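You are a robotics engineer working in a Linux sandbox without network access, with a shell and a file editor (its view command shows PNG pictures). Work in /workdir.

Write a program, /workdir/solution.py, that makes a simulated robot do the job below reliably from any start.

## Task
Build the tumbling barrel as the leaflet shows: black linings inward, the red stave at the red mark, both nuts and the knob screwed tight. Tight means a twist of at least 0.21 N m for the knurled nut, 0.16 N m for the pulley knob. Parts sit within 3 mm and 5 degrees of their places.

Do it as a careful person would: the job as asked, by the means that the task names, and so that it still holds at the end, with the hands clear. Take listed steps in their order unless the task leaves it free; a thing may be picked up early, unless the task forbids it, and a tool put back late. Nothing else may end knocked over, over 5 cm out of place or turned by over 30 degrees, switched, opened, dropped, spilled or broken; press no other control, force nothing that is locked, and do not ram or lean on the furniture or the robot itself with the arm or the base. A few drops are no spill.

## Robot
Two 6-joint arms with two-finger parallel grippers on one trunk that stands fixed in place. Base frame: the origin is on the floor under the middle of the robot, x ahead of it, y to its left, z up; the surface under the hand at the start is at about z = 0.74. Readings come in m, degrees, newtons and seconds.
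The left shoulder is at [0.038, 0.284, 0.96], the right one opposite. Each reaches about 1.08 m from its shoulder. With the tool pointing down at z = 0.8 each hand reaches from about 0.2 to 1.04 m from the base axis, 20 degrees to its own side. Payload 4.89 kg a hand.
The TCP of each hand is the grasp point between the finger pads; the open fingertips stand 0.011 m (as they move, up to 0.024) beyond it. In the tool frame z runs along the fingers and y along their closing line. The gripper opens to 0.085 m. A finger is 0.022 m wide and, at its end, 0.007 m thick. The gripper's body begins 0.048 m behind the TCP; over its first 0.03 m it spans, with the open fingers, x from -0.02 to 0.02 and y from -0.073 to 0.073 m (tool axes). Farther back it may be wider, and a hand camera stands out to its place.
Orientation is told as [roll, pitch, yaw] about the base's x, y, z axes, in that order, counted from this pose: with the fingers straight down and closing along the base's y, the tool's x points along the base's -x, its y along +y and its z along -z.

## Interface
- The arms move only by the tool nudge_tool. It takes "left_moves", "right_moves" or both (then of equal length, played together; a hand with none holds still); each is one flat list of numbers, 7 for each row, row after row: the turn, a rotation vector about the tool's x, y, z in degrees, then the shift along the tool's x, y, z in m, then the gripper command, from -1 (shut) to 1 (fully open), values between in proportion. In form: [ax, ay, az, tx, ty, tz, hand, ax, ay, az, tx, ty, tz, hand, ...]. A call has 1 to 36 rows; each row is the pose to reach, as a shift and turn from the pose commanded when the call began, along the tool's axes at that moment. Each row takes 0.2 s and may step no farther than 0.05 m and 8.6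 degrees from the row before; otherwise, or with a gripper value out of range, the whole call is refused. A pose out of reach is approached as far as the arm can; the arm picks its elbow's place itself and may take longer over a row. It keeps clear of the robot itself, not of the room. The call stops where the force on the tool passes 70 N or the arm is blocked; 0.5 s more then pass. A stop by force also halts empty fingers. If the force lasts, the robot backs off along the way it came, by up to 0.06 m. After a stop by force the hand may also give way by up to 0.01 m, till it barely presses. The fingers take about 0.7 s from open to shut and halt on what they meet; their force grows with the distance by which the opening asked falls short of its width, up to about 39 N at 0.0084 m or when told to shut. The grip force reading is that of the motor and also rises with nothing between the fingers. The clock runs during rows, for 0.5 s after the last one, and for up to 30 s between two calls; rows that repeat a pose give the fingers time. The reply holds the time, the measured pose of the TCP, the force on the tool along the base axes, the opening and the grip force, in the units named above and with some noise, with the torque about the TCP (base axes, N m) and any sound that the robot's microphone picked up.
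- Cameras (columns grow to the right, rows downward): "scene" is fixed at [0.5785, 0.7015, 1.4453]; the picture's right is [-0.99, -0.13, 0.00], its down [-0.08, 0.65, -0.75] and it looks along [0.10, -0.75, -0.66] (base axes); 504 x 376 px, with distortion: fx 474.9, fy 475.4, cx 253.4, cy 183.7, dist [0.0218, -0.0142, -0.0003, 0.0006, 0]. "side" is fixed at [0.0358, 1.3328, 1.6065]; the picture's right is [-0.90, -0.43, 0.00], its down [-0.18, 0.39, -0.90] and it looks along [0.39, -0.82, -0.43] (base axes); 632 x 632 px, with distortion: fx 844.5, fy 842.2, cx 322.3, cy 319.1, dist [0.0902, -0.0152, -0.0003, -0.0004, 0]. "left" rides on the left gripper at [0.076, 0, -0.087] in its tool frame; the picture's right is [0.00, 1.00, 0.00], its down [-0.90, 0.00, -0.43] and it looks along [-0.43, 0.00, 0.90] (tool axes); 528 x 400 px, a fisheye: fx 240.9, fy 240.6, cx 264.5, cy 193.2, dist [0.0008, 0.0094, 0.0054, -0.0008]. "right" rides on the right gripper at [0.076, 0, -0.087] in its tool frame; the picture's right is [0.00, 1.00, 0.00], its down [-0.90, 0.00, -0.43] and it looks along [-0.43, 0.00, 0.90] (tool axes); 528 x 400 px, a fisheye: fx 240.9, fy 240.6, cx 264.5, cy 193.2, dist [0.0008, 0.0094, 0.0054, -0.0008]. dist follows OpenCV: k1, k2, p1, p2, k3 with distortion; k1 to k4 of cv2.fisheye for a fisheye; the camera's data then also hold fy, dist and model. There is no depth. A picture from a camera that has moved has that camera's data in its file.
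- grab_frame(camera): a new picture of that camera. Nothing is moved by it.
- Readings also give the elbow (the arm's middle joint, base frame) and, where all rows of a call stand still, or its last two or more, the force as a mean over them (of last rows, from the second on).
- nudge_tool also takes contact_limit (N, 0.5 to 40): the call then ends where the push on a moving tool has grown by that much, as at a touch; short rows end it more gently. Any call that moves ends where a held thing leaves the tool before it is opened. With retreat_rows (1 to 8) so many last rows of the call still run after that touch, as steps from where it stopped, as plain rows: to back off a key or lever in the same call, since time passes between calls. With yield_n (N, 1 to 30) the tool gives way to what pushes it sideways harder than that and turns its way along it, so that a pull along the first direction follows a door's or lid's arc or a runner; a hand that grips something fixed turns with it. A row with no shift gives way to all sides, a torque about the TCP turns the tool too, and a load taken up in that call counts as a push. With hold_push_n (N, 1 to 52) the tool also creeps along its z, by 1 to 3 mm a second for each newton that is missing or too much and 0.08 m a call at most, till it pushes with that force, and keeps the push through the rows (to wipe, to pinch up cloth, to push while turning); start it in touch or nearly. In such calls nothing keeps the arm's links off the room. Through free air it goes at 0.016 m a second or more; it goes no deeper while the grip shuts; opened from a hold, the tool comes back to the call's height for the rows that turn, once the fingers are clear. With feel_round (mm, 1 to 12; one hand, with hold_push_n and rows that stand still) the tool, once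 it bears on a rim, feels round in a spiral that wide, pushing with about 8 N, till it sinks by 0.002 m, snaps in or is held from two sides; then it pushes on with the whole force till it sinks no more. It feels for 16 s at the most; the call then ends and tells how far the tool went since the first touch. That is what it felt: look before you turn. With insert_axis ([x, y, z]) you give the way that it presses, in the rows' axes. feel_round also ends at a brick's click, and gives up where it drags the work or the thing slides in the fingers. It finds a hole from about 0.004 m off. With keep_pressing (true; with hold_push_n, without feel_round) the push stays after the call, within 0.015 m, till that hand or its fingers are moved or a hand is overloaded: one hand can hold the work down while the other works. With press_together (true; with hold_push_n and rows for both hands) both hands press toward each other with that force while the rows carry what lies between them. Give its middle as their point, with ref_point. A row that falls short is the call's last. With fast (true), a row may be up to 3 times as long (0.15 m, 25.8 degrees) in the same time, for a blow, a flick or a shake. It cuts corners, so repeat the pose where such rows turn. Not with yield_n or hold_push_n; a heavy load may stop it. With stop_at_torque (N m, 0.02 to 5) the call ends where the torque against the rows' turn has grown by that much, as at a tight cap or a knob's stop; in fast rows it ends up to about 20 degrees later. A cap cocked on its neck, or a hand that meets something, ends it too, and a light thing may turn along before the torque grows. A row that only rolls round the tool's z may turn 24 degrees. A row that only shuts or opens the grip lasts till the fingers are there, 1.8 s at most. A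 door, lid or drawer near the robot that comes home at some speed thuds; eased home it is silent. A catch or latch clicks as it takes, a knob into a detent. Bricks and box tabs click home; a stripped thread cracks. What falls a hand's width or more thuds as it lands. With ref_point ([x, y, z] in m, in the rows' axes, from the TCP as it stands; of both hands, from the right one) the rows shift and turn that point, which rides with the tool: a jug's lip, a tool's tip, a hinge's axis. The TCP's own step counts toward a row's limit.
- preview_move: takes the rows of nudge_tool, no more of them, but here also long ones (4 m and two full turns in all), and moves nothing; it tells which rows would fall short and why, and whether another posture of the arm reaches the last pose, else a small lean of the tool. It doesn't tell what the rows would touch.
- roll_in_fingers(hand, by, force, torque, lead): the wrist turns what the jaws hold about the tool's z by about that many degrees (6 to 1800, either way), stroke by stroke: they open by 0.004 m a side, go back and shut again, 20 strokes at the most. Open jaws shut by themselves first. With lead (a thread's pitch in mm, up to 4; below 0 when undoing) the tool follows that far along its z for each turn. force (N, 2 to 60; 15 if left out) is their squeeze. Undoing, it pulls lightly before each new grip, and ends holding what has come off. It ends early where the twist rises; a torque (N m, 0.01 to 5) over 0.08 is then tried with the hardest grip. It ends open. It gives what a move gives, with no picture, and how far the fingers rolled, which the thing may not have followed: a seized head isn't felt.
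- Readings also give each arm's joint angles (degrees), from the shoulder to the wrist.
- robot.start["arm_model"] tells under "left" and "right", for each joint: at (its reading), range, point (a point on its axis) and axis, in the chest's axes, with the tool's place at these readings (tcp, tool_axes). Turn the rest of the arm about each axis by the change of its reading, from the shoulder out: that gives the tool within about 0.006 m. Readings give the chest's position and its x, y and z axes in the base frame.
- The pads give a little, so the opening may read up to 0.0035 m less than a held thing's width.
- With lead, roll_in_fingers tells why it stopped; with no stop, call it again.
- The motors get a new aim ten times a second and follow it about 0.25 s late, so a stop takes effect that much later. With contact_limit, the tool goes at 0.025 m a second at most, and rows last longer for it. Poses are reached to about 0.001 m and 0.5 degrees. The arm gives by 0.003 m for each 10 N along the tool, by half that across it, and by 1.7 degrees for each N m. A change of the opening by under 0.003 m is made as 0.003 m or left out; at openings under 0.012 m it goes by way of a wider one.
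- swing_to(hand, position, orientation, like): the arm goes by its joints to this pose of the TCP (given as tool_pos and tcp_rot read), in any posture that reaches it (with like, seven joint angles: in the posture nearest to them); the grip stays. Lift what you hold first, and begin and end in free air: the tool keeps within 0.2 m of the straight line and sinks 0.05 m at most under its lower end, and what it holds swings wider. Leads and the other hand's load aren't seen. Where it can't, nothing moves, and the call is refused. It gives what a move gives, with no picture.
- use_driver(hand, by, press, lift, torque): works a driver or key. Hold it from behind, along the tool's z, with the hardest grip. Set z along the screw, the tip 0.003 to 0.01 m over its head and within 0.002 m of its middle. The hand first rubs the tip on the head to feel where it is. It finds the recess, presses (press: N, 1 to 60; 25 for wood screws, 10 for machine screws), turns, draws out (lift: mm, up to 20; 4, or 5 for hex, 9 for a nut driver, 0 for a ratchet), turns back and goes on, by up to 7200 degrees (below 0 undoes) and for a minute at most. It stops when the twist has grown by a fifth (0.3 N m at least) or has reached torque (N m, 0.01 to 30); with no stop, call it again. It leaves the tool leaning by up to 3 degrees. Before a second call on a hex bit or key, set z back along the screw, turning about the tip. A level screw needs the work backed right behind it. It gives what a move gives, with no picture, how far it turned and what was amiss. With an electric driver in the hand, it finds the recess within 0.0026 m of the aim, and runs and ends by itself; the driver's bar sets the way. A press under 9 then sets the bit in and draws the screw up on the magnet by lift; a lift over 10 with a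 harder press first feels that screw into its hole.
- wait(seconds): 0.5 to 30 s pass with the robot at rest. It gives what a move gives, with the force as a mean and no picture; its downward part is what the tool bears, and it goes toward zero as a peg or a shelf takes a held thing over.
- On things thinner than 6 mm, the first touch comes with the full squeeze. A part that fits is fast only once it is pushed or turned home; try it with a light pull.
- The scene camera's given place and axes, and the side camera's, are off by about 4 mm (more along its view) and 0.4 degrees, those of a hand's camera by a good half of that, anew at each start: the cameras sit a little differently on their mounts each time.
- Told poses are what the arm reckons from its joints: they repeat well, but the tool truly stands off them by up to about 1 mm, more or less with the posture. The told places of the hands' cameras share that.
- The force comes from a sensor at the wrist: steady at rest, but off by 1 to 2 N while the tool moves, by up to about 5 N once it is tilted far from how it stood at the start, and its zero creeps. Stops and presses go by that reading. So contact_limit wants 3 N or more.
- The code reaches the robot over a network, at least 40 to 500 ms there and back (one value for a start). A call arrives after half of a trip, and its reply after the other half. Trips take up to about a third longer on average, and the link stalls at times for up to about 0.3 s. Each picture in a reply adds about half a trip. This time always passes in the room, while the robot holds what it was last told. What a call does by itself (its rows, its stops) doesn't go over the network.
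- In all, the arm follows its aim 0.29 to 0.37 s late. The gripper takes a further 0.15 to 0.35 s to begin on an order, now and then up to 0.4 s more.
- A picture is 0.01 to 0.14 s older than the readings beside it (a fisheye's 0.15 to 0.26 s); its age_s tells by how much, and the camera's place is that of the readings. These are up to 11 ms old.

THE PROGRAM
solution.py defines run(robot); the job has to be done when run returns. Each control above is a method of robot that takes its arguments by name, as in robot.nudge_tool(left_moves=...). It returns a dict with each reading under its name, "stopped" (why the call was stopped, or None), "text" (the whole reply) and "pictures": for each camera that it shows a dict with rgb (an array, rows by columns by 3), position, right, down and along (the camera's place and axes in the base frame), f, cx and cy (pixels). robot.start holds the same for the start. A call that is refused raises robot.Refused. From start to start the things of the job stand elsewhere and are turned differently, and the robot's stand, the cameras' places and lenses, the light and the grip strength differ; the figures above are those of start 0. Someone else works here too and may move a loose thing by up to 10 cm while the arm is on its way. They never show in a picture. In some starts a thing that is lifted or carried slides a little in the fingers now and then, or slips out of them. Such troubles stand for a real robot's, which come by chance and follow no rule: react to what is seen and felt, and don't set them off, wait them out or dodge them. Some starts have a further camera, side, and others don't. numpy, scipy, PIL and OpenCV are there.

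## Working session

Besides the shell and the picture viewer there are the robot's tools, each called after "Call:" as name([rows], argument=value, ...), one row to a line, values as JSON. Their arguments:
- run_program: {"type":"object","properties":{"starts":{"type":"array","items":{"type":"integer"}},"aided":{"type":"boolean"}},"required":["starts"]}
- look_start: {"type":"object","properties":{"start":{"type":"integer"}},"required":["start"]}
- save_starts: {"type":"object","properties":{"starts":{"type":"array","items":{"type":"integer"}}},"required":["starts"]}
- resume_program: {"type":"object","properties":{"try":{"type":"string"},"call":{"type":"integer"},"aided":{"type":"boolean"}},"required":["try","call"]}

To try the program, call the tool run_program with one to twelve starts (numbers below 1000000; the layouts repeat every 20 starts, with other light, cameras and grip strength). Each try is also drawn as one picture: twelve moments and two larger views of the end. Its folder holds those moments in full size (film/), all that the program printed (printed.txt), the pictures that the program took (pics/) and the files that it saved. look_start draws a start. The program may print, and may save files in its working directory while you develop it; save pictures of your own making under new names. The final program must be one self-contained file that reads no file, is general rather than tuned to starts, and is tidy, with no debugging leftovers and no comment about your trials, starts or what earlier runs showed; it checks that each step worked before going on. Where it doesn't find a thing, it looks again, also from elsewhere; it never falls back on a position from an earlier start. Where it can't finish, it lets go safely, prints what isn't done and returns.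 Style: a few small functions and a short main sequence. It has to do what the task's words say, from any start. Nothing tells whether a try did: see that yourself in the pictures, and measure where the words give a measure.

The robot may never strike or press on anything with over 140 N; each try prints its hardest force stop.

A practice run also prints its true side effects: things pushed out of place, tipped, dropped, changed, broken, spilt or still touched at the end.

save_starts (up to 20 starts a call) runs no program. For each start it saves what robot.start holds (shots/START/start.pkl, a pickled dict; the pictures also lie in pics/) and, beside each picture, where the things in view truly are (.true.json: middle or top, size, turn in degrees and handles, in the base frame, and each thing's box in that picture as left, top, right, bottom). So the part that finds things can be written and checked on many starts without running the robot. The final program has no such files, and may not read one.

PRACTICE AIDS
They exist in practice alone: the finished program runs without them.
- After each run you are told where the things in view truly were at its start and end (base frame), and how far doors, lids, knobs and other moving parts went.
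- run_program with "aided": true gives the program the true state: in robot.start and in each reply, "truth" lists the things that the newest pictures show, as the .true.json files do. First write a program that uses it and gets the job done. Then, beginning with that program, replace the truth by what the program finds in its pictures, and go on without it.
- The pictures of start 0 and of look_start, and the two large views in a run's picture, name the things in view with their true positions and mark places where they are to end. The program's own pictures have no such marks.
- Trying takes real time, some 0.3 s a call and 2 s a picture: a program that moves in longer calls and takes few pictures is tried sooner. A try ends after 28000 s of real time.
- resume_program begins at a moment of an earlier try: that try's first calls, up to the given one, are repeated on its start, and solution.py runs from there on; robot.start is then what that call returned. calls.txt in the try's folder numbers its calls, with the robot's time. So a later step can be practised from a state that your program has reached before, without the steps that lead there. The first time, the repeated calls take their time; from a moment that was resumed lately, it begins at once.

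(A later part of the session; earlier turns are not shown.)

```bash
cd /workdir && ls && ls dev && cat mk.sh && wc -l dev/p*_*.py && cat dev/e24.py
```

```text
cal0.pkl
dev
dev_019
dev_022
dev_030
dev_042
dev_052
dev_054
dev_065
dev_old
ed.py
ends.py
f1.py
f10.py
f11.py
f12.py
f13.py
f14.py
f15.py
f16.py
f17.py
f18.py
f19.py
f2.py
f20.py
f21.py
f22.py
f23.py
f3.py
f30.py
f31.py
f32.py
f33.py
f34.py
f35.py
f36.py
f37.py
f38.py
f39.py
f4.py
f40.py
f41.py
f42.py
f43.py
f44.py
f45.py
f46.py
f47.py
f48.py
f49.py
f5.py
f50.py
f51.py
f52.py
f53.py
f54.py
f55.py
f56.py
f57.py
f58.py
f59.py
f6.py
f60.py
f7.py
f8.py
f9.py
fitdev.py
from.sh
geo.py
lay.py
lg.sh
mk.sh
mont.py
moves.py
off.py
pics
runs
shots
solution.py
start0
truth.py
turns.sh
tw.py
v
base0.py
dbg.py
e1.py
e10.py
e11.py
e12.py
e13.py
e14.py
e15.py
e16.py
e17.py
e18.py
e19.py
e2.py
e20.py
e21.py
e22.py
e23.py
e24.py
e3.py
e4.py
e5.py
e6.py
e7.py
e8.py
e9.py
p1_core.py
p2_see.py
p3_models.py
p4_find.py
p5_hand.py
p6_steps.py
#!/bin/bash
# mk.sh [resume_dir step] [stop_after]
cd /workdir
( cat dev/p[0-9]_*.py dev/dbg.py; echo "RESUME=(${1:+\"$1\"}${1:-None} ,${2:-0})" | sed 's/"\([^"]*\)"[^ ]* /"\1"/'; echo "STOP_AFTER=${3:-99}" ) > solution.py
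tail -2 solution.py; python3 -m pyflakes solution.py 2>/dev/null | grep -v redefinition; python3 -c "import solution"
if [ -n "$1" ]; then python3 -c "
import pickle;print('call',pickle.load(open('runs/$1/dev.pkl','rb'))['states'][$2]['calls'])"; fi
  215 dev/p1_core.py
  214 dev/p2_see.py
  139 dev/p3_models.py
  455 dev/p4_find.py
  441 dev/p5_hand.py
  215 dev/p6_steps.py
 1679 total
# how tight can a weak grip make the nut
def nut_yaw(arm):
    arm.robot.grab_frame(camera=arm.side)
    T=[t for t in D.truth if 'nut' in t['name']]
    t=min(T,key=lambda t:np.linalg.norm(t['centre']-arm.pose[:3])); return t['yaw']
_tighten=tighten
def tighten(arm,part,twist,beyond):
    y=nut_yaw(arm); _tighten(arm,part,twist,beyond); print('step',D.index,'yaw',y,'->',nut_yaw(arm))
    if D.index<22: return
    def rewind():
        arm.grip(part.width+.009); arm.go(arm.aim+(arm.swing(arm.aim)+155-arm.aim[5])*YAW,roll=23.5); arm.settle(); arm.grip(0)
    rewind(); T=[]
    for _ in range(26): arm.play([arm.aim-1.5*YAW]); T.append(arm.twist)
    print(' fine',T,nut_yaw(arm))
    for roll in (6,23.5):
        rewind(); arm.play(arm.rows_to(arm.aim-210*YAW,roll=roll)); print(' roll',roll,nut_yaw(arm))
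    rewind()
    try: arm.play(arm.rows_to(arm.aim-280*YAW,roll=70),fast=True); print(' fast',nut_yaw(arm))
    except arm.robot.Refused as e: print(' refused',e)
    rewind(); r=arm.robot.roll_in_fingers(hand='right',by=120,force=60,torque=.4); arm.note(r); print(' rif',nut_yaw(arm),r['text'][:260])
    arm.grip(0)
```

```bash
cd /workdir && cat dev/p6_steps.py
```

```text
# ---------------------------------------------------------------- the steps

def bring_foot_near(left, right, bench):
    """Slides the foot to where both hands can work over it, if it stands too far away."""
    def reach(places):
        return np.maximum(apart(places, left.base), apart(places, right.base))

    measure_barrel(right, bench, calibrate=True)
    while reach(bench.foot) > 0.795:
        steps = np.arange(-0.2, 0.2, 0.005)
        goals = bench.foot[:3] + np.stack(np.meshgrid(steps, steps, [0.0]), -1).reshape(-1, 3)
        goals = goals[(reach(goals) < 0.785) & (goals[:, 0] > bench.front + 0.105)]
        ways = np.linspace(bench.foot[:3], goals, 6)[1:]
        large = [block for block in bench.blocks(bench.foot) if block.radius > 0.09 or any(block.half)]
        room = np.min([gap_to(block, ways) for block in large], (0, 1)) - 0.1
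        crowd = sum(apart(ways, pose).min(0) < 0.15 for part, pose in bench.loose if part is not PLATE)
        best = np.argmax(10 * np.minimum(room, 0.03) - apart(goals, bench.foot) - 0.03 * crowd)
        in_the_way = [(part, pose) for part, pose in bench.loose
                      if part is not PLATE and apart(ways[:, best], pose).min() < 0.15]
        for part, pose in in_the_way:
            pick_up(right, bench, part, pose)
            set_aside(right, bench, [Block(pose_at(place, TABLE), 0.1, 0.1) for place in ways[:, best]])
        if in_the_way:
            measure_barrel(right, bench)
        slide_foot(right, bench, goals[best])
        measure_barrel(right, bench, calibrate=True)


def slide_foot(arm, bench, goal):
    """Slides the foot over the table, with one finger in its groove and one on its rim."""
    grips = [compose(bench.foot, pose_at(0.085 * heading(angle), 0.0465, angle + side))
             for angle in (-112.5, -67.5, 67.5, 112.5) for side in (-90, 90)]
    shift = pose_at(goal[:2] - bench.foot[:2], 0)
    ahead = [grip for grip in grips if (grip - bench.foot) @ shift > 0]
    grip, _ = best_of(arm, bench, ahead, 0.037, bench.foot)
    arm.opening = 0.037
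    arm.travel(grip + 0.03 * UP)
    if barrel_has_moved(bench, look(arm)) or arm.feel(grip, step=0.004, limit=8) or abs(arm.grip(0) - 0.0305) > 0.003:
        raise Trouble("the fingers missed the foot's rim")
    arm.go(grip + shift, step=0.01)
    bench.foot = bench.foot + shift
    let_go(arm, 0.0065)


def set_post(arm, bench, kind, seat):
    """Moves a bar or stave from the holder to its seat. A stave comes in from outside, between its neighbours."""
    (draw_post if bench.stray is None else retake_post)(arm, bench, seat)
    # The way in leans away from the nearer rod.
    way_in = bench.foot[5] + seat[5] + 180 + 11 * np.sign(seat[0] * seat[1])
    outside = pose_at((0.045 if kind is STAVE else 0.02) * heading(way_in), 0)
    over = (FOOT_TOP - GROOVE_FLOOR + 0.008) * UP
    goal = compose(tool_for(arm, bench, seat), arm.load[1])
    if barrel_has_moved(bench, carry_post(arm, bench, goal + over + outside), 0.0027):
        raise Trouble("the barrel is no longer where it was")
    target = tool_at(arm, goal)
    if arm.feel(target + over + outside, target + over, step=0.005):
        raise Trouble(f"something is in the way of the {kind.name}")
    arm.settle()
    press_home(arm, target, 0.008)
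    bench.built.append((kind, seat))
    bench.stray = None
    let_go(arm, 0.01)


def put_on(arm, bench, part, seat):
    """Fetches a part and lowers it over the rods or the shaft. A nut or knob is run down most of its thread."""
    mouth = SHAFT_TOP if part is PULLEY or part is KNOB else ROD_TOP
    thread = THREAD * (part is NUT or part is KNOB)
    if part is PLATE:
        measure_barrel(arm, bench)
    elif bench.attempt:
        bench.read_on_top(measure_barrel(arm, bench), part, seat[2] + thread)
    for _ in range(3):
        fetch(arm, bench, part)
        target = line_up(arm, bench, seat, 1.0, 150 * (thread > 0))
        over = target + (mouth + 0.006 - seat[2]) * UP
        arm.go(over)
        arm.settle()
        press_home(arm, target + thread * UP, 0.003 if thread else 0.0045)
        if arm.pose[2] > target[2] + thread - 0.0025 or not thread:
            break
        # A nut that is upside down slides past the start of the thread.
        arm.go(over, step=0.005)
        turn_on_rim(arm, bench)
    else:
        raise Trouble(f"the {part.name} finds no thread")
    arm.load = None
    bench.wanted.remove(part)
    bench.built.append((part, seat))
    if thread:
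        run_down(arm, part)
    let_go(arm)


def screw_home(arm, bench, part, seat, twist, beyond):
    """Takes hold of a nut or knob on its thread and tightens it."""
    for _ in range(2):
        grasp = grasp_at(part, compose(bench.foot, seat), 0, 0)
        grasp[5] = arm.swing(grasp) + 155
        arm.opening = part.width + 0.014
        arm.travel(arm.within_reach(grasp + 0.08 * UP), 0.99)
        if not barrel_has_moved(bench, look(arm)):
            break
        measure_barrel(arm, bench)
    arm.go(grasp + 0.03 * UP)
    arm.settle()
    if arm.feel(grasp, step=0.005, limit=8) or abs(arm.grip(0) - part.width) > 0.003:
        raise Trouble(f"the fingers missed the {part.name}")
    tighten(arm, part, twist, beyond)
    let_go(arm)


def turn_to_posts(left, right, bench):
    """Makes way for the left hand, which then measures the barrel's foot and the staves for itself."""
    park(right)
    left.opening = 0.085
    measure_barrel(left, bench, calibrate=True)
    measure_rack(left, bench)
    read_staves(left, bench)


def plan(left, right, bench):
    """The job as a list of steps: what each is called, the arm that does it, the seat that it fills and the call."""
    def fit_part(part, seat):
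        return f"the {part.name}", right, seat, lambda: put_on(right, bench, part, seat)

    def fit_post(kind, seat):
        return f"a {kind.name}", left, seat, lambda: set_post(left, bench, kind, seat)

    def turn_tight(part, seat, twist, beyond=0):
        return f"tightening the {part.name}", right, None, lambda: screw_home(right, bench, part, seat, twist, beyond)

    rods = (-ROD_SPAN, ROD_SPAN)
    nuts, knob = [pose_at((x, 0), NUT_SEAT) for x in rods], pose_at((0, 0), KNOB_SEAT)
    return [
        ("finding the parts", right, None, lambda: survey(left, right, bench)),
        ("bringing the foot within reach", right, None, lambda: bring_foot_near(left, right, bench)),
        ("finding the staves", left, None, lambda: turn_to_posts(left, right, bench)),
        *[fit_post(BAR, pose_at((x, 0), GROOVE_FLOOR, 90)) for x in (-SOCKET_SPAN, SOCKET_SPAN)],
        *[fit_post(STAVE, pose_at(STAVE_RING * heading(a), GROOVE_FLOOR, a + 180)) for a in MARK + 45 * np.arange(8)],
        ("clearing the left hand", left, None, lambda: park(left)),
        fit_part(PLATE, pose_at((0, 0), PLATE_SEAT)),
        *[fit_part(SPACER, pose_at((x, 0), SPACER_SEAT)) for x in rods],
        *[fit_part(NUT, seat) for seat in nuts],
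        # By turns, since a nut that is tight on one side alone tips the top plate.
        *[turn_tight(NUT, seat, 0.11) for seat in nuts],
        *[turn_tight(NUT, seat, 0.245, 60) for seat in nuts + nuts[:1]],
        fit_part(PULLEY, pose_at((0, 0), PULLEY_SEAT)),
        fit_part(KNOB, knob),
        *[turn_tight(KNOB, knob, 0.2, 30)] * 2,
        ("clearing the right hand", right, None, lambda: park(right))]


def get_clear(arm, bench):
    """Lifts the hand clear after a step that went wrong, and puts aside anything that it still holds."""
    load, arm.load = arm.load, None
    arm.play([arm.aim] * 3)
    if load is not None:
        bench.last_held = compose(arm.pose, load[1])
        arm.load = load if abs(arm.width - load[0].width) < 0.004 else None
    if arm.load is None and arm.opening < arm.width + 0.003 and arm.width > 0.003:
        arm.grip(arm.width + 0.012)
    arm.play(arm.rows_to(arm.within_reach(arm.aim + 0.03 * UP), step=0.01))
    if arm.load is not None:
        set_aside(arm, bench)
    arm.go(arm.within_reach(arm.aim + (1.05 - arm.aim[2]) * UP))


def recover(arm, bench):
    """Gets the hand clear and looks at things anew."""
    get_clear(arm, bench)
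    arm.opening = 0.085
    measure_barrel(arm, bench)
    if arm.side == "right":
        look_over(arm, bench)
    elif bench.stock:
        measure_rack(arm, bench)


def carry_out(step, bench):
    """Does a step, trying again where it goes wrong. Returns whether it is done."""
    name, arm, seat, action = step
    for bench.attempt in range(10):
        try:
            if bench.attempt and bench.foot is not None:
                recover(arm, bench)
            if not bench.has(seat):
                action()
            return True
        except (Trouble, ValueError, arm.robot.Refused) as trouble:
            print(f"Trouble with {name}: {trouble}.")
    return False


def give_up(arm, bench):
    """Puts down what the hand holds and takes it out of the way."""
    for action in (lambda: get_clear(arm, bench), lambda: park(arm)):
        try:
            action()
        except (Trouble, arm.robot.Refused) as trouble:
            print(f"Trouble with clearing the hand: {trouble}.")


def run(robot):
    """Builds the barrel step by step."""
    left, right, bench = Arm(robot, "left"), Arm(robot, "right"), Bench()
    steps = plan(left, right, bench)
    for index, step in enumerate(steps):
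        if not carry_out(step, bench):
            give_up(step[1], bench)
            print(f"Not done: {', '.join(name for name, *_ in steps[index:])}.")
            return
    print("The barrel is built.")
```

```bash
cd /workdir && cat dev/p5_hand.py
```

```text
# ---------------------------------------------------------------- picking up and putting down

def clearance(arm, bench, pose, opening, but):
    """How far the hand and wrist keep from the table and all but one thing on it; -1 if out of reach."""
    joints = arm.wrist(pose)
    if joints is None:
        return -1
    half, tip = opening / 2, fingertip(opening)
    fingers = [(x, side * (half + 0.006), tip - 0.008, 0.008) for x in (-0.005, 0.005) for side in (1, -1)]
    fingers += [(0, side * (half + 0.012), tip - 0.035, 0.018) for side in (1, -1)]
    body = [(0, y, -0.065, 0.024) for y in (-0.052, 0, 0.052)] + [(0, 0, z, 0.04) for z in (-0.11, -0.15, -0.19)]
    spheres = np.array(fingers + body + [(0.077, 0, -0.103, 0.03), (-0.04, 0, -0.105, 0.026)])
    points = np.vstack([spheres[:, :3] @ tool_axes(pose).T + pose[:3], joints])
    room = np.minimum(bench.room(points, but), points[:, 2] - TABLE)
    room[:len(fingers)] = bench.room(points[:len(fingers)], but, 0 if but is None else but[2] - TABLE)
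    return np.min(np.minimum(room, points[:, 1] - bench.wall) - [*spheres[:, 3], 0.06, 0.06, 0.06])


def best_of(arm, bench, poses, opening, but, limits=1):
    """Of these tool poses, the one with room enough on its way in that twists the wrist least, and that room."""
    poses = [arm.easiest(pose) for pose in poses]
    rooms = [min(clearance(arm, bench, backed(pose, back), opening, but) for back in (0, 0.03, 0.06)) for pose in poses]
    return max(zip(poses, np.minimum(rooms, limits)),
               key=lambda option: min(option[1], 0.02) - 2e-5 * abs(option[0][5] - arm.swing(option[0])))


def grasp_at(part, pose, yaw, lean):
    """The tool pose that has the part between the pads, with the fingertips just over its shoulder."""
    tip = fingertip(part.width)
    pad = turn([0, lean, 0]) @ [0.011 * lean / 45, 0, 0.005 - tip]
    height = part.shoulder + 0.0015 + np.abs(heading(lean)) @ [tip, 0.011]
    return compose(pose + yaw * YAW, pose_at((-pad[0], 0), height, 0, (0, lean)))


def plan_grasp(arm, bench, part, pose):
    """A grasp from straight above, or a leaning one where reach or room ask for it."""
    options = []
    for lean in (0, 15, 25, 35):
        yaws = (-90, 90) if part is PLATE and not lean else range(0, 360, 10)
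        poses = [grasp_at(part, pose, yaw, side) for yaw in yaws for side in {lean, -lean}]
        options.append(best_of(arm, bench, poses, part.width + 0.022, pose))
        if options[-1][1] > 0.006:
            break
    grasp, room = max(options, key=lambda option: option[1])
    if room < -0.003:
        raise Trouble(f"there is no room to take the {part.name}")
    return grasp


def sight(view, part, pose):
    """The kind and exact pose of a part that was seen near this pose."""
    if part is PLATE:
        seen, match = search([view], part.edges, pose, range(-10, 11, 5), 0.012, 0.002)
        if match > 0.35:
            return part, seen
    else:
        kind, seen, margin = find_flat([view], part, pose, 0.02, 0.002)
        if part is PULLEY and margin > -0.08:
            return kind, seen + square_turn(view, seen) * YAW
        if margin > 0:
            return kind, seen
        seen, score = find_lying([view], part, pose, 0.021, 0.0015)
        if score > 0.7:
            return on_its_rim(part), seen
    raise Trouble(f"the {part.name} is no longer where it was")


def close_on(arm, kind, grasp, pose):
    """Goes down to the grasp, grips the thing that stands at this pose and lifts it a little."""
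    arm.go(backed(grasp, 0.045 if isinstance(kind, Post) else 0.03))
    if arm.feel(grasp, step=0.005, limit=8):
        raise Trouble(f"something is in the way to the {kind.name}")
    if abs(arm.grip(0) - kind.width) > 0.003:
        raise Trouble(f"the fingers missed the {kind.name}")
    held = compose(inverse(arm.pose), pose)
    arm.load = kind, held * [1, 0, 1, 0, 1, 1]
    arm.go(grasp + 0.025 * UP, step=0.01)


def draw_clear(arm, bench, kind, pose):
    """Draws a thing toward the open table, with the shut fingertips on its top."""
    ways = np.array([np.outer((0.02, 0.04, 0.06), [*heading(angle), 0]) for angle in range(0, 360, 15)])
    points = to_world(pose, np.outer((-1, 0, 1), (kind.radius, 0, 0))) + ways[:, :, None]
    room = np.min([bench.room(points), points[..., 0] - bench.front, 0.95 - apart(points, arm.base)], 0)
    shift = pose_at(ways[np.argmax(np.sum(np.sqrt(np.maximum(room, 0)), (1, 2))), -1], 0)
    top = kind._replace(width=0, shoulder=kind.height)
    places = [compose(pose, pose_at((0, y), 0)) for y in (-0.004, 0, 0.004)]
    for lean in (0, 25, 45):
        touches = [arm.easiest(grasp_at(top, place, yaw, lean)) for place in places for yaw in range(0, 360, 30)]
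        later = [clearance(arm, bench, touch + shift, 0, pose) for touch in touches]
        touch, room = best_of(arm, bench, touches, 0, pose, later)
        if room > -0.005:
            arm.opening, bench.last_held = 0, bench.last_held + shift
            arm.travel(backed(touch, 0.03))
            arm.feel(touch - 0.004 * UP, limit=4)
            arm.play(arm.rows_to(arm.aim + shift, step=0.004), hold_push_n=5)
            return


def pick_fallen(arm, bench, kind, pose):
    """Takes a thing that does not stand right by its sides: at a lean, to turn it up, or else to lay it elsewhere."""
    is_post, options = isinstance(kind.raised, Post), []
    arm.opening = kind.width + 0.018
    for lean in (45, 30, 0) if is_post else (45, 0):
        # Between the corners of leaning pads a stave swivels unless it is held near its middle.
        offsets = [lean / 7000] if not is_post else (0.004, 0.012, -0.004) if lean else (0, 0.02, -0.02, 0.04, -0.04)
        for yaw in range(0, 360, max(kind.period, 15)):
            end = pose + yaw * YAW
            places = [compose(end, pose_at((x, 0), 0)) for x in offsets]
            grasps = [grasp_at(kind, place, side, lean) for place in places for side in ((0,) if lean else (0, 180))]
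            grasp, room = best_of(arm, bench, grasps, arm.opening, pose)
            options.append((room, lean, grasp, end))
        if max(option[0] for option in options) > 0.002:
            break
    room, lean, grasp, end = max(options, key=lambda option: option[0])
    if room < -0.004:
        draw_clear(arm, bench, kind, pose)
        raise Trouble(f"there was no room to take the {kind.name}")
    arm.travel(backed(grasp, 0.06))
    close_on(arm, kind.raised if lean else kind, grasp, raised_pose(kind, end) if lean else end)


def grasp_under(arm, kind, pose):
    """The leaning grasp that reaches under the bevels of a lying stave whose foot juts over the table's edge."""
    return arm.easiest(grasp_at(kind, compose(pose, pose_at((-0.032, 0), -0.0115)), 0, 45))


def plan_slide(arm, bench, kind, pose):
    """The tool poses at both ends of a lying stave's slide to the table's edge, and the least room on hand."""
    options = []
    for y in np.arange(-0.2, 0.5, 0.02):
        end = pose_at((bench.front + 0.018, y), TABLE)
        for side in (0, 180):
            here, there = (arm.easiest(grasp_at(kind, place, side, 0)) for place in (pose, end))
            rooms = [clearance(arm, bench, at, arm.opening, None) for at in (here, there, grasp_under(arm, kind, end))]
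            rooms.append(bench.room(end[None, :3])[0] - 0.065)
            options.append((np.minimum(rooms, 0.02).sum() - 0.02 * apart(pose, end), here, there, min(rooms)))
    return max(options, key=lambda option: option[0])[1:]


def slide_to_edge(arm, bench, kind, pose):
    """Slides a lying stave over the table till its foot juts over the edge. It is turned where there is most room."""
    arm.opening = kind.width + 0.018
    here, there, room = plan_slide(arm, bench, kind, pose)
    if room < -0.004 or lean_of(pose) > 3:
        return draw_clear(arm, bench, kind, pose)
    places = np.insert(route(arm, bench, here, there, 0.075, 0), 2, TABLE, 1)
    widest = np.argmax(np.minimum(bench.room(places), 0.09))
    way = [pose_at(place, grasp[2], grasp[5] + arm.swing(place) - arm.swing(grasp))
           for grasp, leg in ((here, places[:widest + 1]), (there, places[widest:])) for place in leg]
    arm.travel(backed(here, 0.03))
    if arm.feel(here, step=0.005, limit=8):
        raise Trouble(f"something is in the way to the {kind.name}")
    arm.grip(kind.width - 0.005)
    arm.feel(*way, step=0.01, limit=20)
    bench.last_held = pose_at(arm.pose, TABLE)
    let_go(arm, 0.02)


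def pick_over_edge(arm, bench, kind, pose):
    """Takes a lying stave by its foot if that juts over the table's edge, and else slides it there."""
    if to_world(pose, [(-0.022, y, 0) for y in (-0.03, 0.03)])[:, 0].max() > bench.front:
        return slide_to_edge(arm, bench, kind, pose)
    arm.opening, grasp = kind.width + 0.018, grasp_under(arm, kind, pose)
    arm.travel(backed(grasp, 0.06))
    close_on(arm, kind.raised, grasp, raised_pose(kind, pose))


def pick_up(arm, bench, part, pose):
    """Takes the loose part that was seen at this pose."""
    bench.tried.append(pose)
    grasp = plan_grasp(arm, bench, part, pose)
    bench.loose = [item for item in bench.loose if item[1] is not pose]
    arm.opening = part.width + 0.022
    arm.travel(backed(grasp, 0.06))
    kind, seen = sight(look(arm), part, pose)
    if kind is part:
        close_on(arm, part, grasp + pose_at(seen - pose, 0), seen)
    else:
        pick_fallen(arm, bench, kind, seen)


def tool_at(arm, pose):
    """The tool pose that has the held thing at this pose."""
    return compose(pose, inverse(arm.load[1]))


def carry(arm, bench, goal):
    """Takes the held thing to this tool pose, no higher than is needed, so that it cannot fall far."""
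    kind, held = arm.load

    def at(pose, height):
        return arm.within_reach(pose + (height - pose[2]) * UP)

    def is_clear(pose):
        corners = corners_of(kind, compose(pose, held))
        middle = corners.mean(0)
        ground = TABLE + bench.ground(middle, apart(corners, middle).max() + 0.015)
        return corners[:, 2].min() > ground + 0.015 and clearance(arm, bench, pose, kind.width, None) > 0.008

    change = goal - arm.aim
    shares = np.linspace(0, 1, 3 + int(np.linalg.norm(change[:2]) / 0.02 + np.linalg.norm(change[3:]) / 10))
    way = arm.aim + change * np.minimum(1, np.outer(shares, (1, 1, 1, 2, 2, 2)))
    swings = np.array([arm.swing(pose) for pose in way])
    way[:, 5] += swings - swings[0] - (swings[-1] - swings[0]) * np.minimum(1, 2 * shares)
    heights = [next((z for z in np.arange(0.79, 1.03, 0.015) if is_clear(at(pose, z))), 1.03) for pose in way]
    arm.go(*map(at, way, ndimage.maximum_filter1d(heights, 3)), goal, step=0.025)


def let_go(arm, spread=0.014):
    """Opens the fingers by this much and draws them back."""
    arm.grip(arm.width + spread)
    arm.load = None
    arm.go(arm.within_reach(backed(arm.aim, 0.05)))


def free_spot(arm, bench, radius, near, avoid=()):
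    """The nearest bare place with room to work at."""
    steps = np.arange(-0.4, 0.41, 0.01)
    points = np.stack(np.meshgrid(near[0] + steps, near[1] + steps, [TABLE]), -1).reshape(-1, 3)
    gaps = [gap_to(block, points) for block in avoid]
    room = np.min([bench.room(points), points[:, 0] - bench.front, *gaps], 0) - radius
    good = (points[:, 0] > bench.front + radius + 0.025) & (points[:, 1] > bench.wall + 0.21)
    good &= (apart(points, arm.base) > 0.36) & (apart(points, arm.base) < 0.84) & (arm.inward * points[:, 1] < 0.35)
    return points[np.argmax(np.minimum(room, 0.045) - 0.05 * apart(points, near) - ~good)]


def room_to_retake(arm, bench, kind, place):
    """The room to spare for taking a thing from this place: from above, or at a lean if it is yet to be turned up."""
    if isinstance(kind, Post):
        return 1
    lean, spread, wanted = (45, 0.018, 0) if kind.raised else (0, 0.022, 0.006)
    return best_of(arm, bench, [grasp_at(kind, place, 0, lean)], kind.width + spread, None)[1] - wanted


def plan_set_down(arm, bench, radius, avoid):
    """A free spot from which the held thing can be taken again, and the tool pose there."""
    kind, options = arm.load[0], []
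    while len(options) < 6 and all(room < 0.002 for _, _, room in options):
        spot = free_spot(arm, bench, radius, arm.aim, [*avoid, *[Block(tried, 0, 0.1) for tried, _, _ in options]])
        places = [pose_at(spot, TABLE, yaw) for yaw in range(0, 360, 15)]
        later = [room_to_retake(arm, bench, kind, place) for place in places]
        poses = [tool_at(arm, place) for place in places]
        options.append((places[0], *best_of(arm, bench, poses, kind.width + 0.014, None, later)))
    return max(options, key=lambda option: option[2])[:2]


def set_aside(arm, bench, avoid=()):
    """Puts the held thing down at a free place."""
    kind, held = arm.load
    parts = [part for part in bench.wanted if part.name == kind.name][:1]
    spot, target = plan_set_down(arm, bench, kind.radius if parts and not kind.raised else 0.06, avoid)
    carry(arm, bench, target + 0.025 * UP)
    arm.settle()
    arm.feel(target - 0.006 * UP, limit=4)
    bench.last_held = pose_at(spot, TABLE, compose(arm.pose, held)[5])
    bench.loose += [(part, bench.last_held) for part in parts]
    let_go(arm)


def fetch(arm, bench, part):
    """Gets a part upright into the upright hand. One that had to be taken otherwise is first put down anew."""
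    pose = place_of(arm, bench, part)
    for _ in range(6):
        pick_up(arm, bench, part, pose)
        if arm.load[0] is part and lean_of(arm.aim) < 5:
            return
        set_aside(arm, bench)
        pose = bench.last_held
    raise Trouble(f"the {part.name} cannot be taken from above")


def turn_on_rim(arm, bench):
    """Gives the held part the first of the two quarter turns that bring its other face up."""
    part, held = arm.load
    upturned = part._replace(raised=on_its_rim(part))
    arm.load = upturned, held
    set_aside(arm, bench)
    pick_fallen(arm, bench, upturned, bench.loose.pop()[1])
    set_aside(arm, bench)


def top_grasp(arm, bench, kind, pose, seat):
    """The tool pose that takes a post by its top, from a side that suits its seat in the foot, and the room there."""
    grips = [pose_at((0, 0), kind.height - 0.011, side) for side in (-90, 90)]
    goals = [arm.easiest(compose(compose(bench.foot, seat), grip)) for grip in grips]
    ease = [1 if kind is BAR else (126 - abs(goal[5] - arm.swing(goal))) / 43 for goal in goals]
    arm.opening = kind.width + 0.016
    return best_of(arm, bench, [compose(pose, grip) for grip in grips], arm.opening, pose, ease)


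def draw_post(arm, bench, seat):
    """Takes the next stave or bar from its slot."""
    kind, slot = bench.stock[0]
    pose = compose(bench.rack, slot)
    grasp, _ = top_grasp(arm, bench, kind, pose, seat)
    arm.travel(arm.within_reach(grasp + 0.073 * UP), 0.96)
    rack, match = fit([look(arm)], bench.rack_edges(), bench.rack)
    if match < 0.25 or apart(rack, bench.rack) > 0.003:
        raise Trouble("the stave holder is no longer where it was")
    bench.stock, bench.stray, bench.last_held = bench.stock[1:], kind, pose
    close_on(arm, kind, grasp, pose)


def retake_post(arm, bench, seat):
    """Finds the post that was dropped or put aside and takes it by its top. A fallen one is stood up first."""
    kind, misses = bench.stray, 0
    for again in range(8):
        near = bench.last_held + pose_at(0.1 * (misses > 1) * heading(120 * misses), 0)
        pose = find_post(views_round(arm, near, again), bench, kind, near)
        if pose is None:
            misses += 1
            continue
        bench.last_held, misses = compose(pose, kind.height / 3 * UP), 0
        grasp, room = top_grasp(arm, bench, kind, pose, seat)
        if lean_of(pose) < 10 or lean_of(pose) < 40 and room > -0.006:
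            arm.travel(arm.within_reach(backed(grasp, 0.06)))
            return close_on(arm, kind, grasp, pose)
        # The bevels of a stave that lies with its lining up may squeeze it out of the pads.
        slippery = kind is STAVE and spin(pose)[2, 0] > 0.7 and bench.attempt % 2 == 0
        (pick_over_edge if slippery else pick_fallen)(arm, bench, *as_fallen(kind, pose))
        if arm.load is not None:
            set_aside(arm, bench)
            bench.last_held = compose(bench.last_held, pose_at((-0.01, 0), 0))
    raise Trouble(f"the {kind.name} is not to be seen standing")


def route(arm, bench, start, goal, radius, over):
    """A level way that keeps off things over this height, the table's edge and the limit of the arm's reach."""
    steps = np.arange(-90, 91) * 0.005
    points = np.stack(np.meshgrid(goal[0] + steps, goal[1] + steps, [TABLE], indexing="ij"), -1)[:, :, 0]
    room = np.minimum(bench.room(points, over=over), bench.room(points, over=np.inf) - 0.05)
    price = np.exp((radius - room) / 0.004) + 100 * np.maximum(bench.front + 0.09 - points[..., 0], 0)
    price = np.pad((price + 1e4 * (apart(points, arm.base) > 0.895))[1:-1, 1:-1], 1, constant_values=np.inf)
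    cost, lengths = np.where(apart(points, goal) < 0.001, 0, np.inf), np.hypot(*np.mgrid[-1:2, -1:2])
    for _ in range(200):
        cost = np.minimum(cost, ndimage.grey_erosion(cost, structure=-lengths) + price)
    cells = [np.array(np.unravel_index(apart(points, start).argmin(), cost.shape))]
    while cost[tuple(cells[-1])] > 0:
        i, j = cells[-1] - 1
        around = cost[i:i + 3, j:j + 3] + lengths + 1e9 * (lengths == 0)
        cells.append(cells[-1] - 1 + np.unravel_index(around.argmin(), (3, 3)))
    places = ndimage.uniform_filter1d(points[tuple(np.transpose(cells))][:, :2], 3, axis=0, mode="nearest")
    return np.vstack([start[:2], places[2:-2:2], goal[:2]])


def carry_post(arm, bench, goal):
    """Takes the held post to this pose, low down, so that it cannot fall far. Returns the last view.

    Before the post passes over anything higher, it is checked how it sits in the fingers.
    """
    kind, start = arm.load[0], compose(arm.aim, arm.load[1])
    places = route(arm, bench, start, goal, 0.047, FOOT_TOP)
    way = np.linspace(pose_at(start, goal[2], start[5]), goal, len(places))
    way[:, :2] = places
    stops = sorted({0, *np.flatnonzero(np.diff(bench.ground(places, kind.radius + 0.003)) > 0.004), len(way) - 1})
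    for first, last in zip([0] + stops, stops):
        if arm.feel(*[tool_at(arm, pose) for pose in way[first:last + 1]], step=0.015):
            raise Trouble(f"something is in the way of the {kind.name}")
        view = look(arm)
        arm.load = kind, arm.load[1] + slide_of_post(view) * UP
        if arm.load[1][2] + kind.height < -0.013:
            raise Trouble(f"the {kind.name} has slid too far in the fingers")
    return view


# ---------------------------------------------------------------- fitting and screwing

def tool_for(arm, bench, seat, roll=0):
    """The tool pose that brings the held thing to its seat in the barrel, with the wrist near this roll."""
    seats = [compose(bench.foot, seat + yaw * YAW) for yaw in range(0, 360, arm.load[0].period)]
    poses = [arm.easiest(tool_at(arm, place)) for place in seats]
    return min(poses, key=lambda pose: abs(pose[5] - arm.swing(pose) - roll))


def line_up(arm, bench, seat, height, roll=0):
    """Carries the held thing over its seat and makes sure of the barrel's place. Returns the tool pose at the seat."""
    target = tool_for(arm, bench, seat, roll)
    carry(arm, bench, arm.within_reach(target + (height - target[2]) * UP))
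    view = look(arm)
    if bench.attempt < 3 and has_slid(view):
        raise Trouble(f"the {arm.load[0].name} has slid in the fingers")
    if arm.load[0] is not PLATE and barrel_has_moved(bench, view):
        measure_barrel(arm, bench)
        target = tool_for(arm, bench, seat, roll)
        arm.travel(arm.within_reach(target + (height - target[2]) * UP), height)
    return target


def press_home(arm, target, slack):
    """Lowers the held thing until it rests at the target; where it catches on a rim, feels for the way in."""
    kind = arm.load[0]
    for spiral in (0, 0, 0, 3, 6):
        if spiral:
            arm.play([arm.aim] * 3, hold_push_n=8, feel_round=spiral)
        arm.feel(arm.aim + (target[2] - 0.004 - arm.aim[2]) * UP)
        if abs(arm.width - kind.width) > 0.003:
            break
        if arm.pose[2] < target[2] + slack:
            return
    raise Trouble(f"the {kind.name} does not go home")


def roll_down(arm, part, by, step, **options):
    """Turns the gripped part clockwise and follows its thread; takes a new grip first if the wrist is at its end.

    Returns how far the hand turned and whether the twist stopped it.
    """
    if arm.aim[5] - min(by, 54) < arm.swing(arm.aim) - 155:
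        arm.grip(part.width + 0.009)
        arm.go(arm.aim + (arm.swing(arm.aim) + 155 - arm.aim[5]) * YAW, roll=23.5)
        arm.settle()
        if abs(arm.grip(0) - part.width) > 0.003:
            raise Trouble(f"the fingers missed the {part.name}")
    start = arm.aim
    by = min(by, start[5] - arm.swing(start) + 155)
    stopped = arm.play(arm.rows_to(start - by * (YAW + PITCH / 360 * UP), roll=step), **options)
    return start[5] - arm.aim[5], "torque" in (stopped or "")


def run_down(arm, part):
    """Gives the part the five turns for which it runs free, or fewer if it resists."""
    left, stops = 5 * 360, 0
    while left > 1 and stops < 3:
        turned, stopped = roll_down(arm, part, left, 23.5, stop_at_torque=0.15)
        left, stops = left - turned, stops + stopped


def tighten(arm, part, twist, beyond):
    """Turns the part on until it resists with this twist, and makes sure of that over up to so many degrees more."""
    for _ in range(40):
        if roll_down(arm, part, 54, 3, stop_at_torque=twist)[1] or arm.twist > twist:
            felt = []
            while 6 * len(felt) < beyond and max(felt, default=0) < 1.4 * twist:
                roll_down(arm, part, 6, 6)
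                felt.append(arm.twist)
            if max(felt, default=twist) > 0.7 * twist:
                return
    raise Trouble(f"the {part.name} does not get tight")
```

```bash
cd /workdir && cat dev/p1_core.py; cat dev/dbg.py; cat tw.py
```

```text
"""Builds the tumbling barrel: lifter bars, staves, top plate, spacers, nuts, pulley and knob.

Lengths are in metres and angles in degrees. A pose is [x, y, z, lean_x, lean_y, yaw]: the
thing stands upright (a tool points down), is turned by yaw and is then leant about x and y.
"""
import copy
from collections import namedtuple

import cv2
import numpy as np
from scipy import ndimage
from scipy.optimize import least_squares
from scipy.spatial.transform import Rotation

TABLE = 0.74
TOOL_DOWN = np.diag([-1.0, 1.0, -1.0])
CAMERA_PLACE = np.array([0.076, 0.0, -0.087])
CAMERA_AXES = np.array([[0, -0.9032, -0.4293], [1, 0, 0], [0, -0.4293, 0.9032]])
UP, YAW = np.eye(6)[[2, 5]]


class Trouble(Exception):
    """A step did not work."""


# ---------------------------------------------------------------- geometry

def turn(vector):
    return Rotation.from_rotvec(vector, degrees=True).as_matrix()


def wrap(angle, period=360):
    return (angle + period / 2) % period - period / 2


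def heading(angle):
    return np.array([np.cos(np.radians(angle)), np.sin(np.radians(angle))])


def bearing(vector):
    return np.degrees(np.arctan2(vector[1], vector[0]))


def apart(a, b):
    """The distance between two places as seen from above."""
    return np.linalg.norm(np.asarray(a)[..., :2] - np.asarray(b)[..., :2], axis=-1)


def pose_at(xy, z, yaw=0.0, lean=(0.0, 0.0)):
    return np.array([xy[0], xy[1], z, lean[0], lean[1], yaw], float)


def lean_of(pose):
    return np.linalg.norm(pose[3:5])


def spin(pose):
    """The rotation of a thing that stands at this pose."""
    return turn([pose[3], pose[4], 0]) @ turn([0, 0, pose[5]])


def tool_axes(pose):
    return spin(pose) @ TOOL_DOWN


def pose_of(position, rotation, near_yaw=0.0):
    """The pose with this place and spin."""
    lean = np.cross([0, 0, 1], rotation[:, 2]) + [1e-10, 0, 0]
    lean *= np.degrees(np.arctan2(np.linalg.norm(lean), rotation[2, 2])) / np.linalg.norm(lean)
    yaw = bearing((turn(lean).T @ rotation)[:, 0])
    return np.array([*position, lean[0], lean[1], near_yaw + wrap(yaw - near_yaw)])


def to_world(pose, points):
    return np.asarray(points) @ spin(pose).T + pose[:3]


def compose(frame, pose):
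    """A pose that is given in this frame, as seen from outside it."""
    return pose_of(to_world(frame, pose[:3]), spin(frame) @ spin(pose), frame[5] + pose[5])


def inverse(pose):
    return pose_of(-pose[:3] @ spin(pose), spin(pose).T, -pose[5])


def backed(pose, distance):
    """A tool pose drawn back along the fingers."""
    return compose(pose, distance * UP)


# ---------------------------------------------------------------- arms

class Arm:
    """One arm with its gripper and camera."""

    def __init__(self, robot, side):
        self.robot, self.side = robot, side
        self.base = np.add(robot.start["arm_model"][side]["point"][0], robot.start["chest position"])
        self.inward = 1 if side == "right" else -1
        self.opening, self.load, self.wall = 0.085, None, -np.inf
        self.camera_error, self.tint, self.unreached = np.zeros(6), None, []
        self.note(robot.start)

    def note(self, reply, aim=None):
        """Takes in the readings. The aim is the pose last commanded; where unknown, the measured one."""
        rotation = Rotation.from_euler("xyz", reply[self.side + "_tcp_rot"], degrees=True).as_matrix()
        joints = reply[self.side + "_joint angles"]
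        self.pose = pose_of(reply[self.side + "_tool_pos"], rotation, self.inward * (joints[0] - joints[6]))
        self.force = np.array(reply[self.side + "_ft_force"])
        self.twist = reply[self.side + "_torque"][2]
        self.width = reply[self.side + "_grip_width"]
        short = aim is not None and "out of reach" in reply["text"]
        self.aim = self.pose if aim is None or short or reply["stopped"] else aim
        if short and np.linalg.norm(aim[:3] - self.pose[:3]) > 0.01:
            self.unreached.append(aim)
            raise Trouble(f"the {self.side} arm fell short of {np.round(aim, 3)}")
        if self.load is not None and "left the tool" in (reply["stopped"] or ""):
            raise Trouble(f"the {self.load[0].name} has slipped out of the fingers")
        return reply["stopped"]

    def swing(self, place):
        """The bearing of the arm's plane with the wrist at this place; also the middle of the hand's roll."""
        aside = np.degrees(np.arcsin(min(1, 0.134 / apart(place, self.base))))
        return bearing(place[:3] - self.base) - self.inward * aside

    def easiest(self, pose, period=360):
        """Of the poses that differ by whole periods of yaw, the one that twists the wrist least."""
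        return pose + YAW * (self.swing(pose) + wrap(pose[5] - self.swing(pose), period) - pose[5])

    def wrist(self, pose):
        """The three wrist joints at a pose; None if it is out of reach or they would touch the wall."""
        if any(np.all(np.abs(pose - other) < [0.03, 0.03, 0.03, 15, 15, 30]) for other in self.unreached):
            return None
        along = tool_axes(pose)[:, 2]
        hand = pose[:3] - 0.242 * along
        swing = self.swing(hand)
        left = np.append(heading(swing + 90), 0)
        link = np.cross(along, left)
        middle = hand - 0.1 * link / np.linalg.norm(link)
        joints = np.array([middle - 0.127 * self.inward * left, middle, hand])
        reach = np.linalg.norm(np.cross(joints[0] - self.base, left))
        if 0.2 < reach < 0.811 and abs(pose[5] - swing) < 168 and joints[:, 1].min() > self.wall + 0.07:
            return joints
        return None

    def within_reach(self, pose):
        """The pose, drawn toward the middle of the arm's range as far as is needed to reach it."""
        middle = self.base[:2] + (0.3, 0.15 * self.inward)
        for _ in range(80):
            if self.wrist(pose) is not None:
                break
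            pose = pose + pose_at(0.004 * heading(bearing(middle - pose[:2])), 0)
        return pose

    def play(self, poses, **options):
        """One call with a row for each pose. Returns why it was stopped, if it was."""
        if any(self.wrist(pose) is None for pose in poses[-1:] if pose is not self.aim):
            raise Trouble(f"the {self.side} arm cannot reach {np.round(poses[-1], 3)}")
        axes, grip = tool_axes(self.aim), 2 * self.opening / 0.085 - 1
        rows = [[*Rotation.from_matrix(axes.T @ tool_axes(p)).as_rotvec(degrees=True),
                 *(axes.T @ (p[:3] - self.aim[:3])), grip] for p in poses]
        reply = self.robot.nudge_tool(**{self.side + "_moves": np.ravel(rows).tolist()}, **options)
        return self.note(reply, None if "hold_push_n" in options else poses[-1])

    def rows_to(self, *poses, step=0.04, roll=7):
        rows, last = [], self.aim
        for pose in poses:
            change = pose - last
            count = int(np.ceil(max(np.linalg.norm(change[:3]) / step, np.linalg.norm(change[3:]) / roll, 1e-6)))
            rows += [last + change * (i + 1) / count for i in range(count)]
            last = pose
        return rows

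    def go(self, *poses, step=0.04, roll=7):
        """Moves through free air by way of these poses."""
        if any(self.wrist(pose) is None for pose in poses):
            raise Trouble(f"the {self.side} arm cannot reach {np.round(poses[-1], 3)}")
        rows = self.rows_to(*poses, step=step, roll=roll)
        for part in np.array_split(rows, int(np.ceil(len(rows) / 34))):
            stopped = self.play(part)
            if stopped:
                raise Trouble(stopped)

    def travel(self, pose, height=1.0):
        """Rises to a safe height, crosses over and comes down to the pose."""
        self.go(*[self.within_reach(end + max(0, height - end[2]) * UP) for end in (self.aim, pose)], pose)

    def feel(self, *poses, step=0.002, limit=6):
        """Moves gently by way of these poses. Returns why it was stopped, if it touched something."""
        rows = self.rows_to(*poses, step=step)
        for part in np.array_split(rows, int(np.ceil(len(rows) / 34))):
            stopped = self.play(part, contact_limit=limit)
            if stopped:
                return stopped
        return None

    def grip(self, opening):
        self.opening = float(np.clip(opening, 0, 0.085))
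        self.play([self.aim])
        return self.width

    def rest(self):
        self.note(self.robot.wait(seconds=0.5), self.aim)

    def settle(self):
        """Comes to rest in free air and makes up for any gap between the aim and the true pose."""
        wanted = self.aim
        self.rest()
        miss = self.pose - wanted
        miss *= np.abs(miss) > [0.0007] * 3 + [0.35] * 3
        if miss.any() and self.wrist(wanted) is not None:
            self.aim = wanted + miss
            self.go(wanted)
            self.rest()


# ---- development only
import pickle, time, sys, io, traceback
np.set_printoptions(suppress=True,precision=4,linewidth=170)
KINDS={k.name:k for k in (FOOT,PLATE,RACK,SPACER,NUT,PULLEY,KNOB,STAVE,BAR)}
class D: log=None; views=[]; calls=0; t=0; truth=None; bench=None; step=''; states={}; arms=None
def mm(p): return '[%.1f %.1f %.1f|%.1f %.1f %.1f]'%(*(np.asarray(p[:3])*1000),*p[3:6])
def log(*a): D.log.write('%d %.0f '%(D.calls,D.t)+' '.join(map(str,a))+'\n'); D.log.flush()
def freeze(x):
    if isinstance(x,(Part,Post)): return ('KIND',x.name)
    if isinstance(x,(list,tuple)): return type(x)(freeze(y) for y in x)
    if isinstance(x,dict): return {k:freeze(v) for k,v in x.items()}
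    return x.copy() if isinstance(x,np.ndarray) else x
def thaw(x):
    if isinstance(x,tuple) and len(x)==2 and isinstance(x[0],str) and x[0]=='KIND': return KINDS[x[1]]
    if isinstance(x,(list,tuple)): return type(x)(thaw(y) for y in x)
    if isinstance(x,dict): return {k:thaw(v) for k,v in x.items()}
    return x
class Spy:
    def __init__(s,r): s.r=r; s.start=r.start; s.Refused=r.Refused
    def __getattr__(s,n):
        f=getattr(s.r,n)
        def g(**k):
            r=D.last=f(**k); D.calls+=1; D.t=r.get('t',D.t)
            if 'truth' in r and n=='grab_frame': T=r['truth']; D.truth=T['things'] if isinstance(T,dict) else T
            if r.get('stopped') and 'changed by as much' not in r['stopped'] and 'torque grew' not in r['stopped']: log('   STOP',r['stopped'][:110],*([r[a+k] for a in ('left','right') for k in ('_tool_pos','_tcp_rot','_joint angles','_ft_force')] if 'limit at' in r['stopped'] or 'block' in r['stopped'] else []))
            snd={k:v for k,v in r.items() if 'sound' in k or 'hear' in k}
            for line in r.get('text','').split('\n'):
                if any(w in line for w in ('sound','hear','thud','click','crack')): log('   SOUND',line[:150])
            return r
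        return g
_look=look
def look(arm):
    v=_look(arm); who=sys._getframe(1).f_code.co_name; b=D.bench
    lens={k:x for k,x in v.lens.items() if k!='rgb'}
    D.views.append(dict(n=len(D.views),call=D.calls,t=D.t,who=who,step=D.step,side=arm.side,pose=arm.pose,width=arm.width,err=arm.camera_error,tint=arm.tint,lens=lens,
        png=cv2.imencode('.png',v.lens['rgb'])[1].tobytes(),load=freeze(arm.load),truth=D.truth,bench=freeze({k:x for k,x in b.__dict__.items() if k not in('ever_bare','to_tall')})))
    s=''
    if arm.load is not None and D.truth:
        kind,held=arm.load; h={'top plate':.072,'knob':.02}.get(kind.name,kind.height)
        c=to_world(compose(arm.pose,held),[0,0,h/2]); key={'pulley':'belt'}.get(kind.name,kind.name)
        T=[t for t in D.truth if key in t['name'] and 'holder' not in t['name']]
        if T:
            t=min(T,key=lambda t:np.linalg.norm(t['centre']-c)); s='held truth off %s tilt %s'%((((t['centre']-c)@spin(arm.pose))*1000).round(1),t['tilt'])
    log(' look',len(D.views)-1,who,mm(arm.pose),s); return v
_fit=fit
def fit(views,model,pose,*a,**k):
    p,m=_fit(views,model,pose,*a,**k); who=sys._getframe(1).f_code.co_name
    if who!='<genexpr>': log('  fit',who,'m%.2f'%m,'d',mm(p-pose),'' if not k.get('calibrate') else 'cam '+mm(views[0].arm.camera_error)+' at '+mm(p))
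    return p,m
_search=search
def search(views,model,pose,*a,**k):
    p,m=_search(views,model,pose,*a,**k); log('  search',sys._getframe(1).f_code.co_name,'m%.2f'%m,'d',mm(p-pose),'at',mm(p)); return p,m
_feel=Arm.feel
def feel(s,*a,**k):
    pose=a[-1]; r=_feel(s,*a,**k); log('  feel',sys._getframe(1).f_code.co_name,mm(s.pose-pose),'F',s.force,'w',s.width); return r
Arm.feel=feel
_play=Arm.play
def play(s,poses,**k):
    r=_play(s,poses,**k); who=sys._getframe(1).f_code.co_name
    if who=='roll_down': log('   turn yaw %.0f z %.1f T %.2f%s F'%(s.pose[5],s.pose[2]*1000,s.twist,'!' if r else ''),s.force,s.width)
    if who=='grip' and s.opening==0: log('  grip',s.width,'F',s.force,D.last[s.side+'_gripper_force'])
    return r
Arm.play=play
def traced(name):
    f=globals()[name]
    def g(*a,**k):
        try: r=f(*a,**k)
        except Trouble as e: log('  TROUBLE in',name,e); raise
        log('  '+name,'->',mm(r) if isinstance(r,np.ndarray) and len(r)==6 else r); return r
    globals()[name]=g
for _n in ('find_post','pick_over_edge','pick_fallen','draw_clear','set_aside','plan_grasp','free_spot','slide_foot','recover','read_staves'): traced(_n)
_tg=top_grasp
def top_grasp(*a):
    r=_tg(*a); log('  top_grasp',mm(r[0]),'room %.1f'%(1000*r[1])); return r
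_ps=plan_slide
def plan_slide(*a):
    r=_ps(*a); log('  plan_slide',mm(r[0]),mm(r[1]),round(1000*r[2])); return r
_find_flat=find_flat
def find_flat(*a):
    r=_find_flat(*a); log('  find_flat',r[0].name,'UPTURNED' if r[0].raised else '','%.2f'%r[2],mm(r[1])); return r
_find_lying=find_lying
def find_lying(*a):
    r=_find_lying(*a); log('  find_lying','%.2f'%r[1],mm(r[0])); return r
_read_loose=Bench.read_loose
def read_loose(s,v): _read_loose(s,v); log('  loose',*[k.name+str((p[:2]*1000).round()) for k,p in s.loose])
Bench.read_loose=read_loose
_print=print
def print(*a): _print(*a); D.log and log('PRINT',*a)
_rs=read_staves
def read_staves(arm,b): _rs(arm,b); log('  staves',[(round(s[0]*1000),round(s[1]*1000),round(s[5])) for k,s in b.stock[2:]])
_carry=carry_out
def carry_out(step,bench):
    i=D.index=D.index+1
    if i<RESUME[1]: return True
    if i>STOP_AFTER: raise KeyboardInterrupt
    D.bench=bench; D.step='%d %s'%(i,step[0]); log('STEP',D.step)
    D.states[i]=freeze(dict(calls=D.calls,bench=bench.__dict__,arms=[{k:v for k,v in a.__dict__.items() if k!='robot'} for a in D.arms]))
    return _carry(step,bench)
_plan=plan
def plan(left,right,bench):
    D.arms=left,right; steps=_plan(left,right,bench)
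    if RESUME[0]:
        st=thaw(pickle.load(open('/workdir/runs/%s/dev.pkl'%RESUME[0],'rb'))['states'][RESUME[1]]); D.calls=st['calls']
        bench.__dict__.update(st['bench'])
        for a,d in zip(D.arms,st['arms']): a.__dict__.update(d)
    return steps
_run=run
def run(robot):
    D.log=open('log.txt','w'); D.views=[]; D.states={}; D.calls=0; D.index=-1; D.truth=None
    try: _run(Spy(robot))
    except KeyboardInterrupt: print('dev stop')
    except Exception: print(traceback.format_exc()[-900:])
    finally: pickle.dump(dict(views=D.views,states=D.states),open('dev.pkl','wb')); print('calls',D.calls,'t',D.t,'views',len(D.views))
import sys,re,glob
for d in sorted(glob.glob('runs/%s_start*'%sys.argv[1])):
    step=None; out={}
    for l in open(d+'/log.txt'):
        m=re.search(r'STEP (\d+)',l)
        if m: step=int(m[1])
        m=re.search(r'turn yaw (\S+) z (\S+) T ([-\d.]+)',l)
        if m and step in (21,22,23,26,27): o=out.setdefault(step,[0,0]); o[0]=max(o[0],float(m[3])); o[1]=float(m[2])
    print(d[-7:],' '.join('%d:%.2f@%.1f'%(k,*v) for k,v in out.items()))
```

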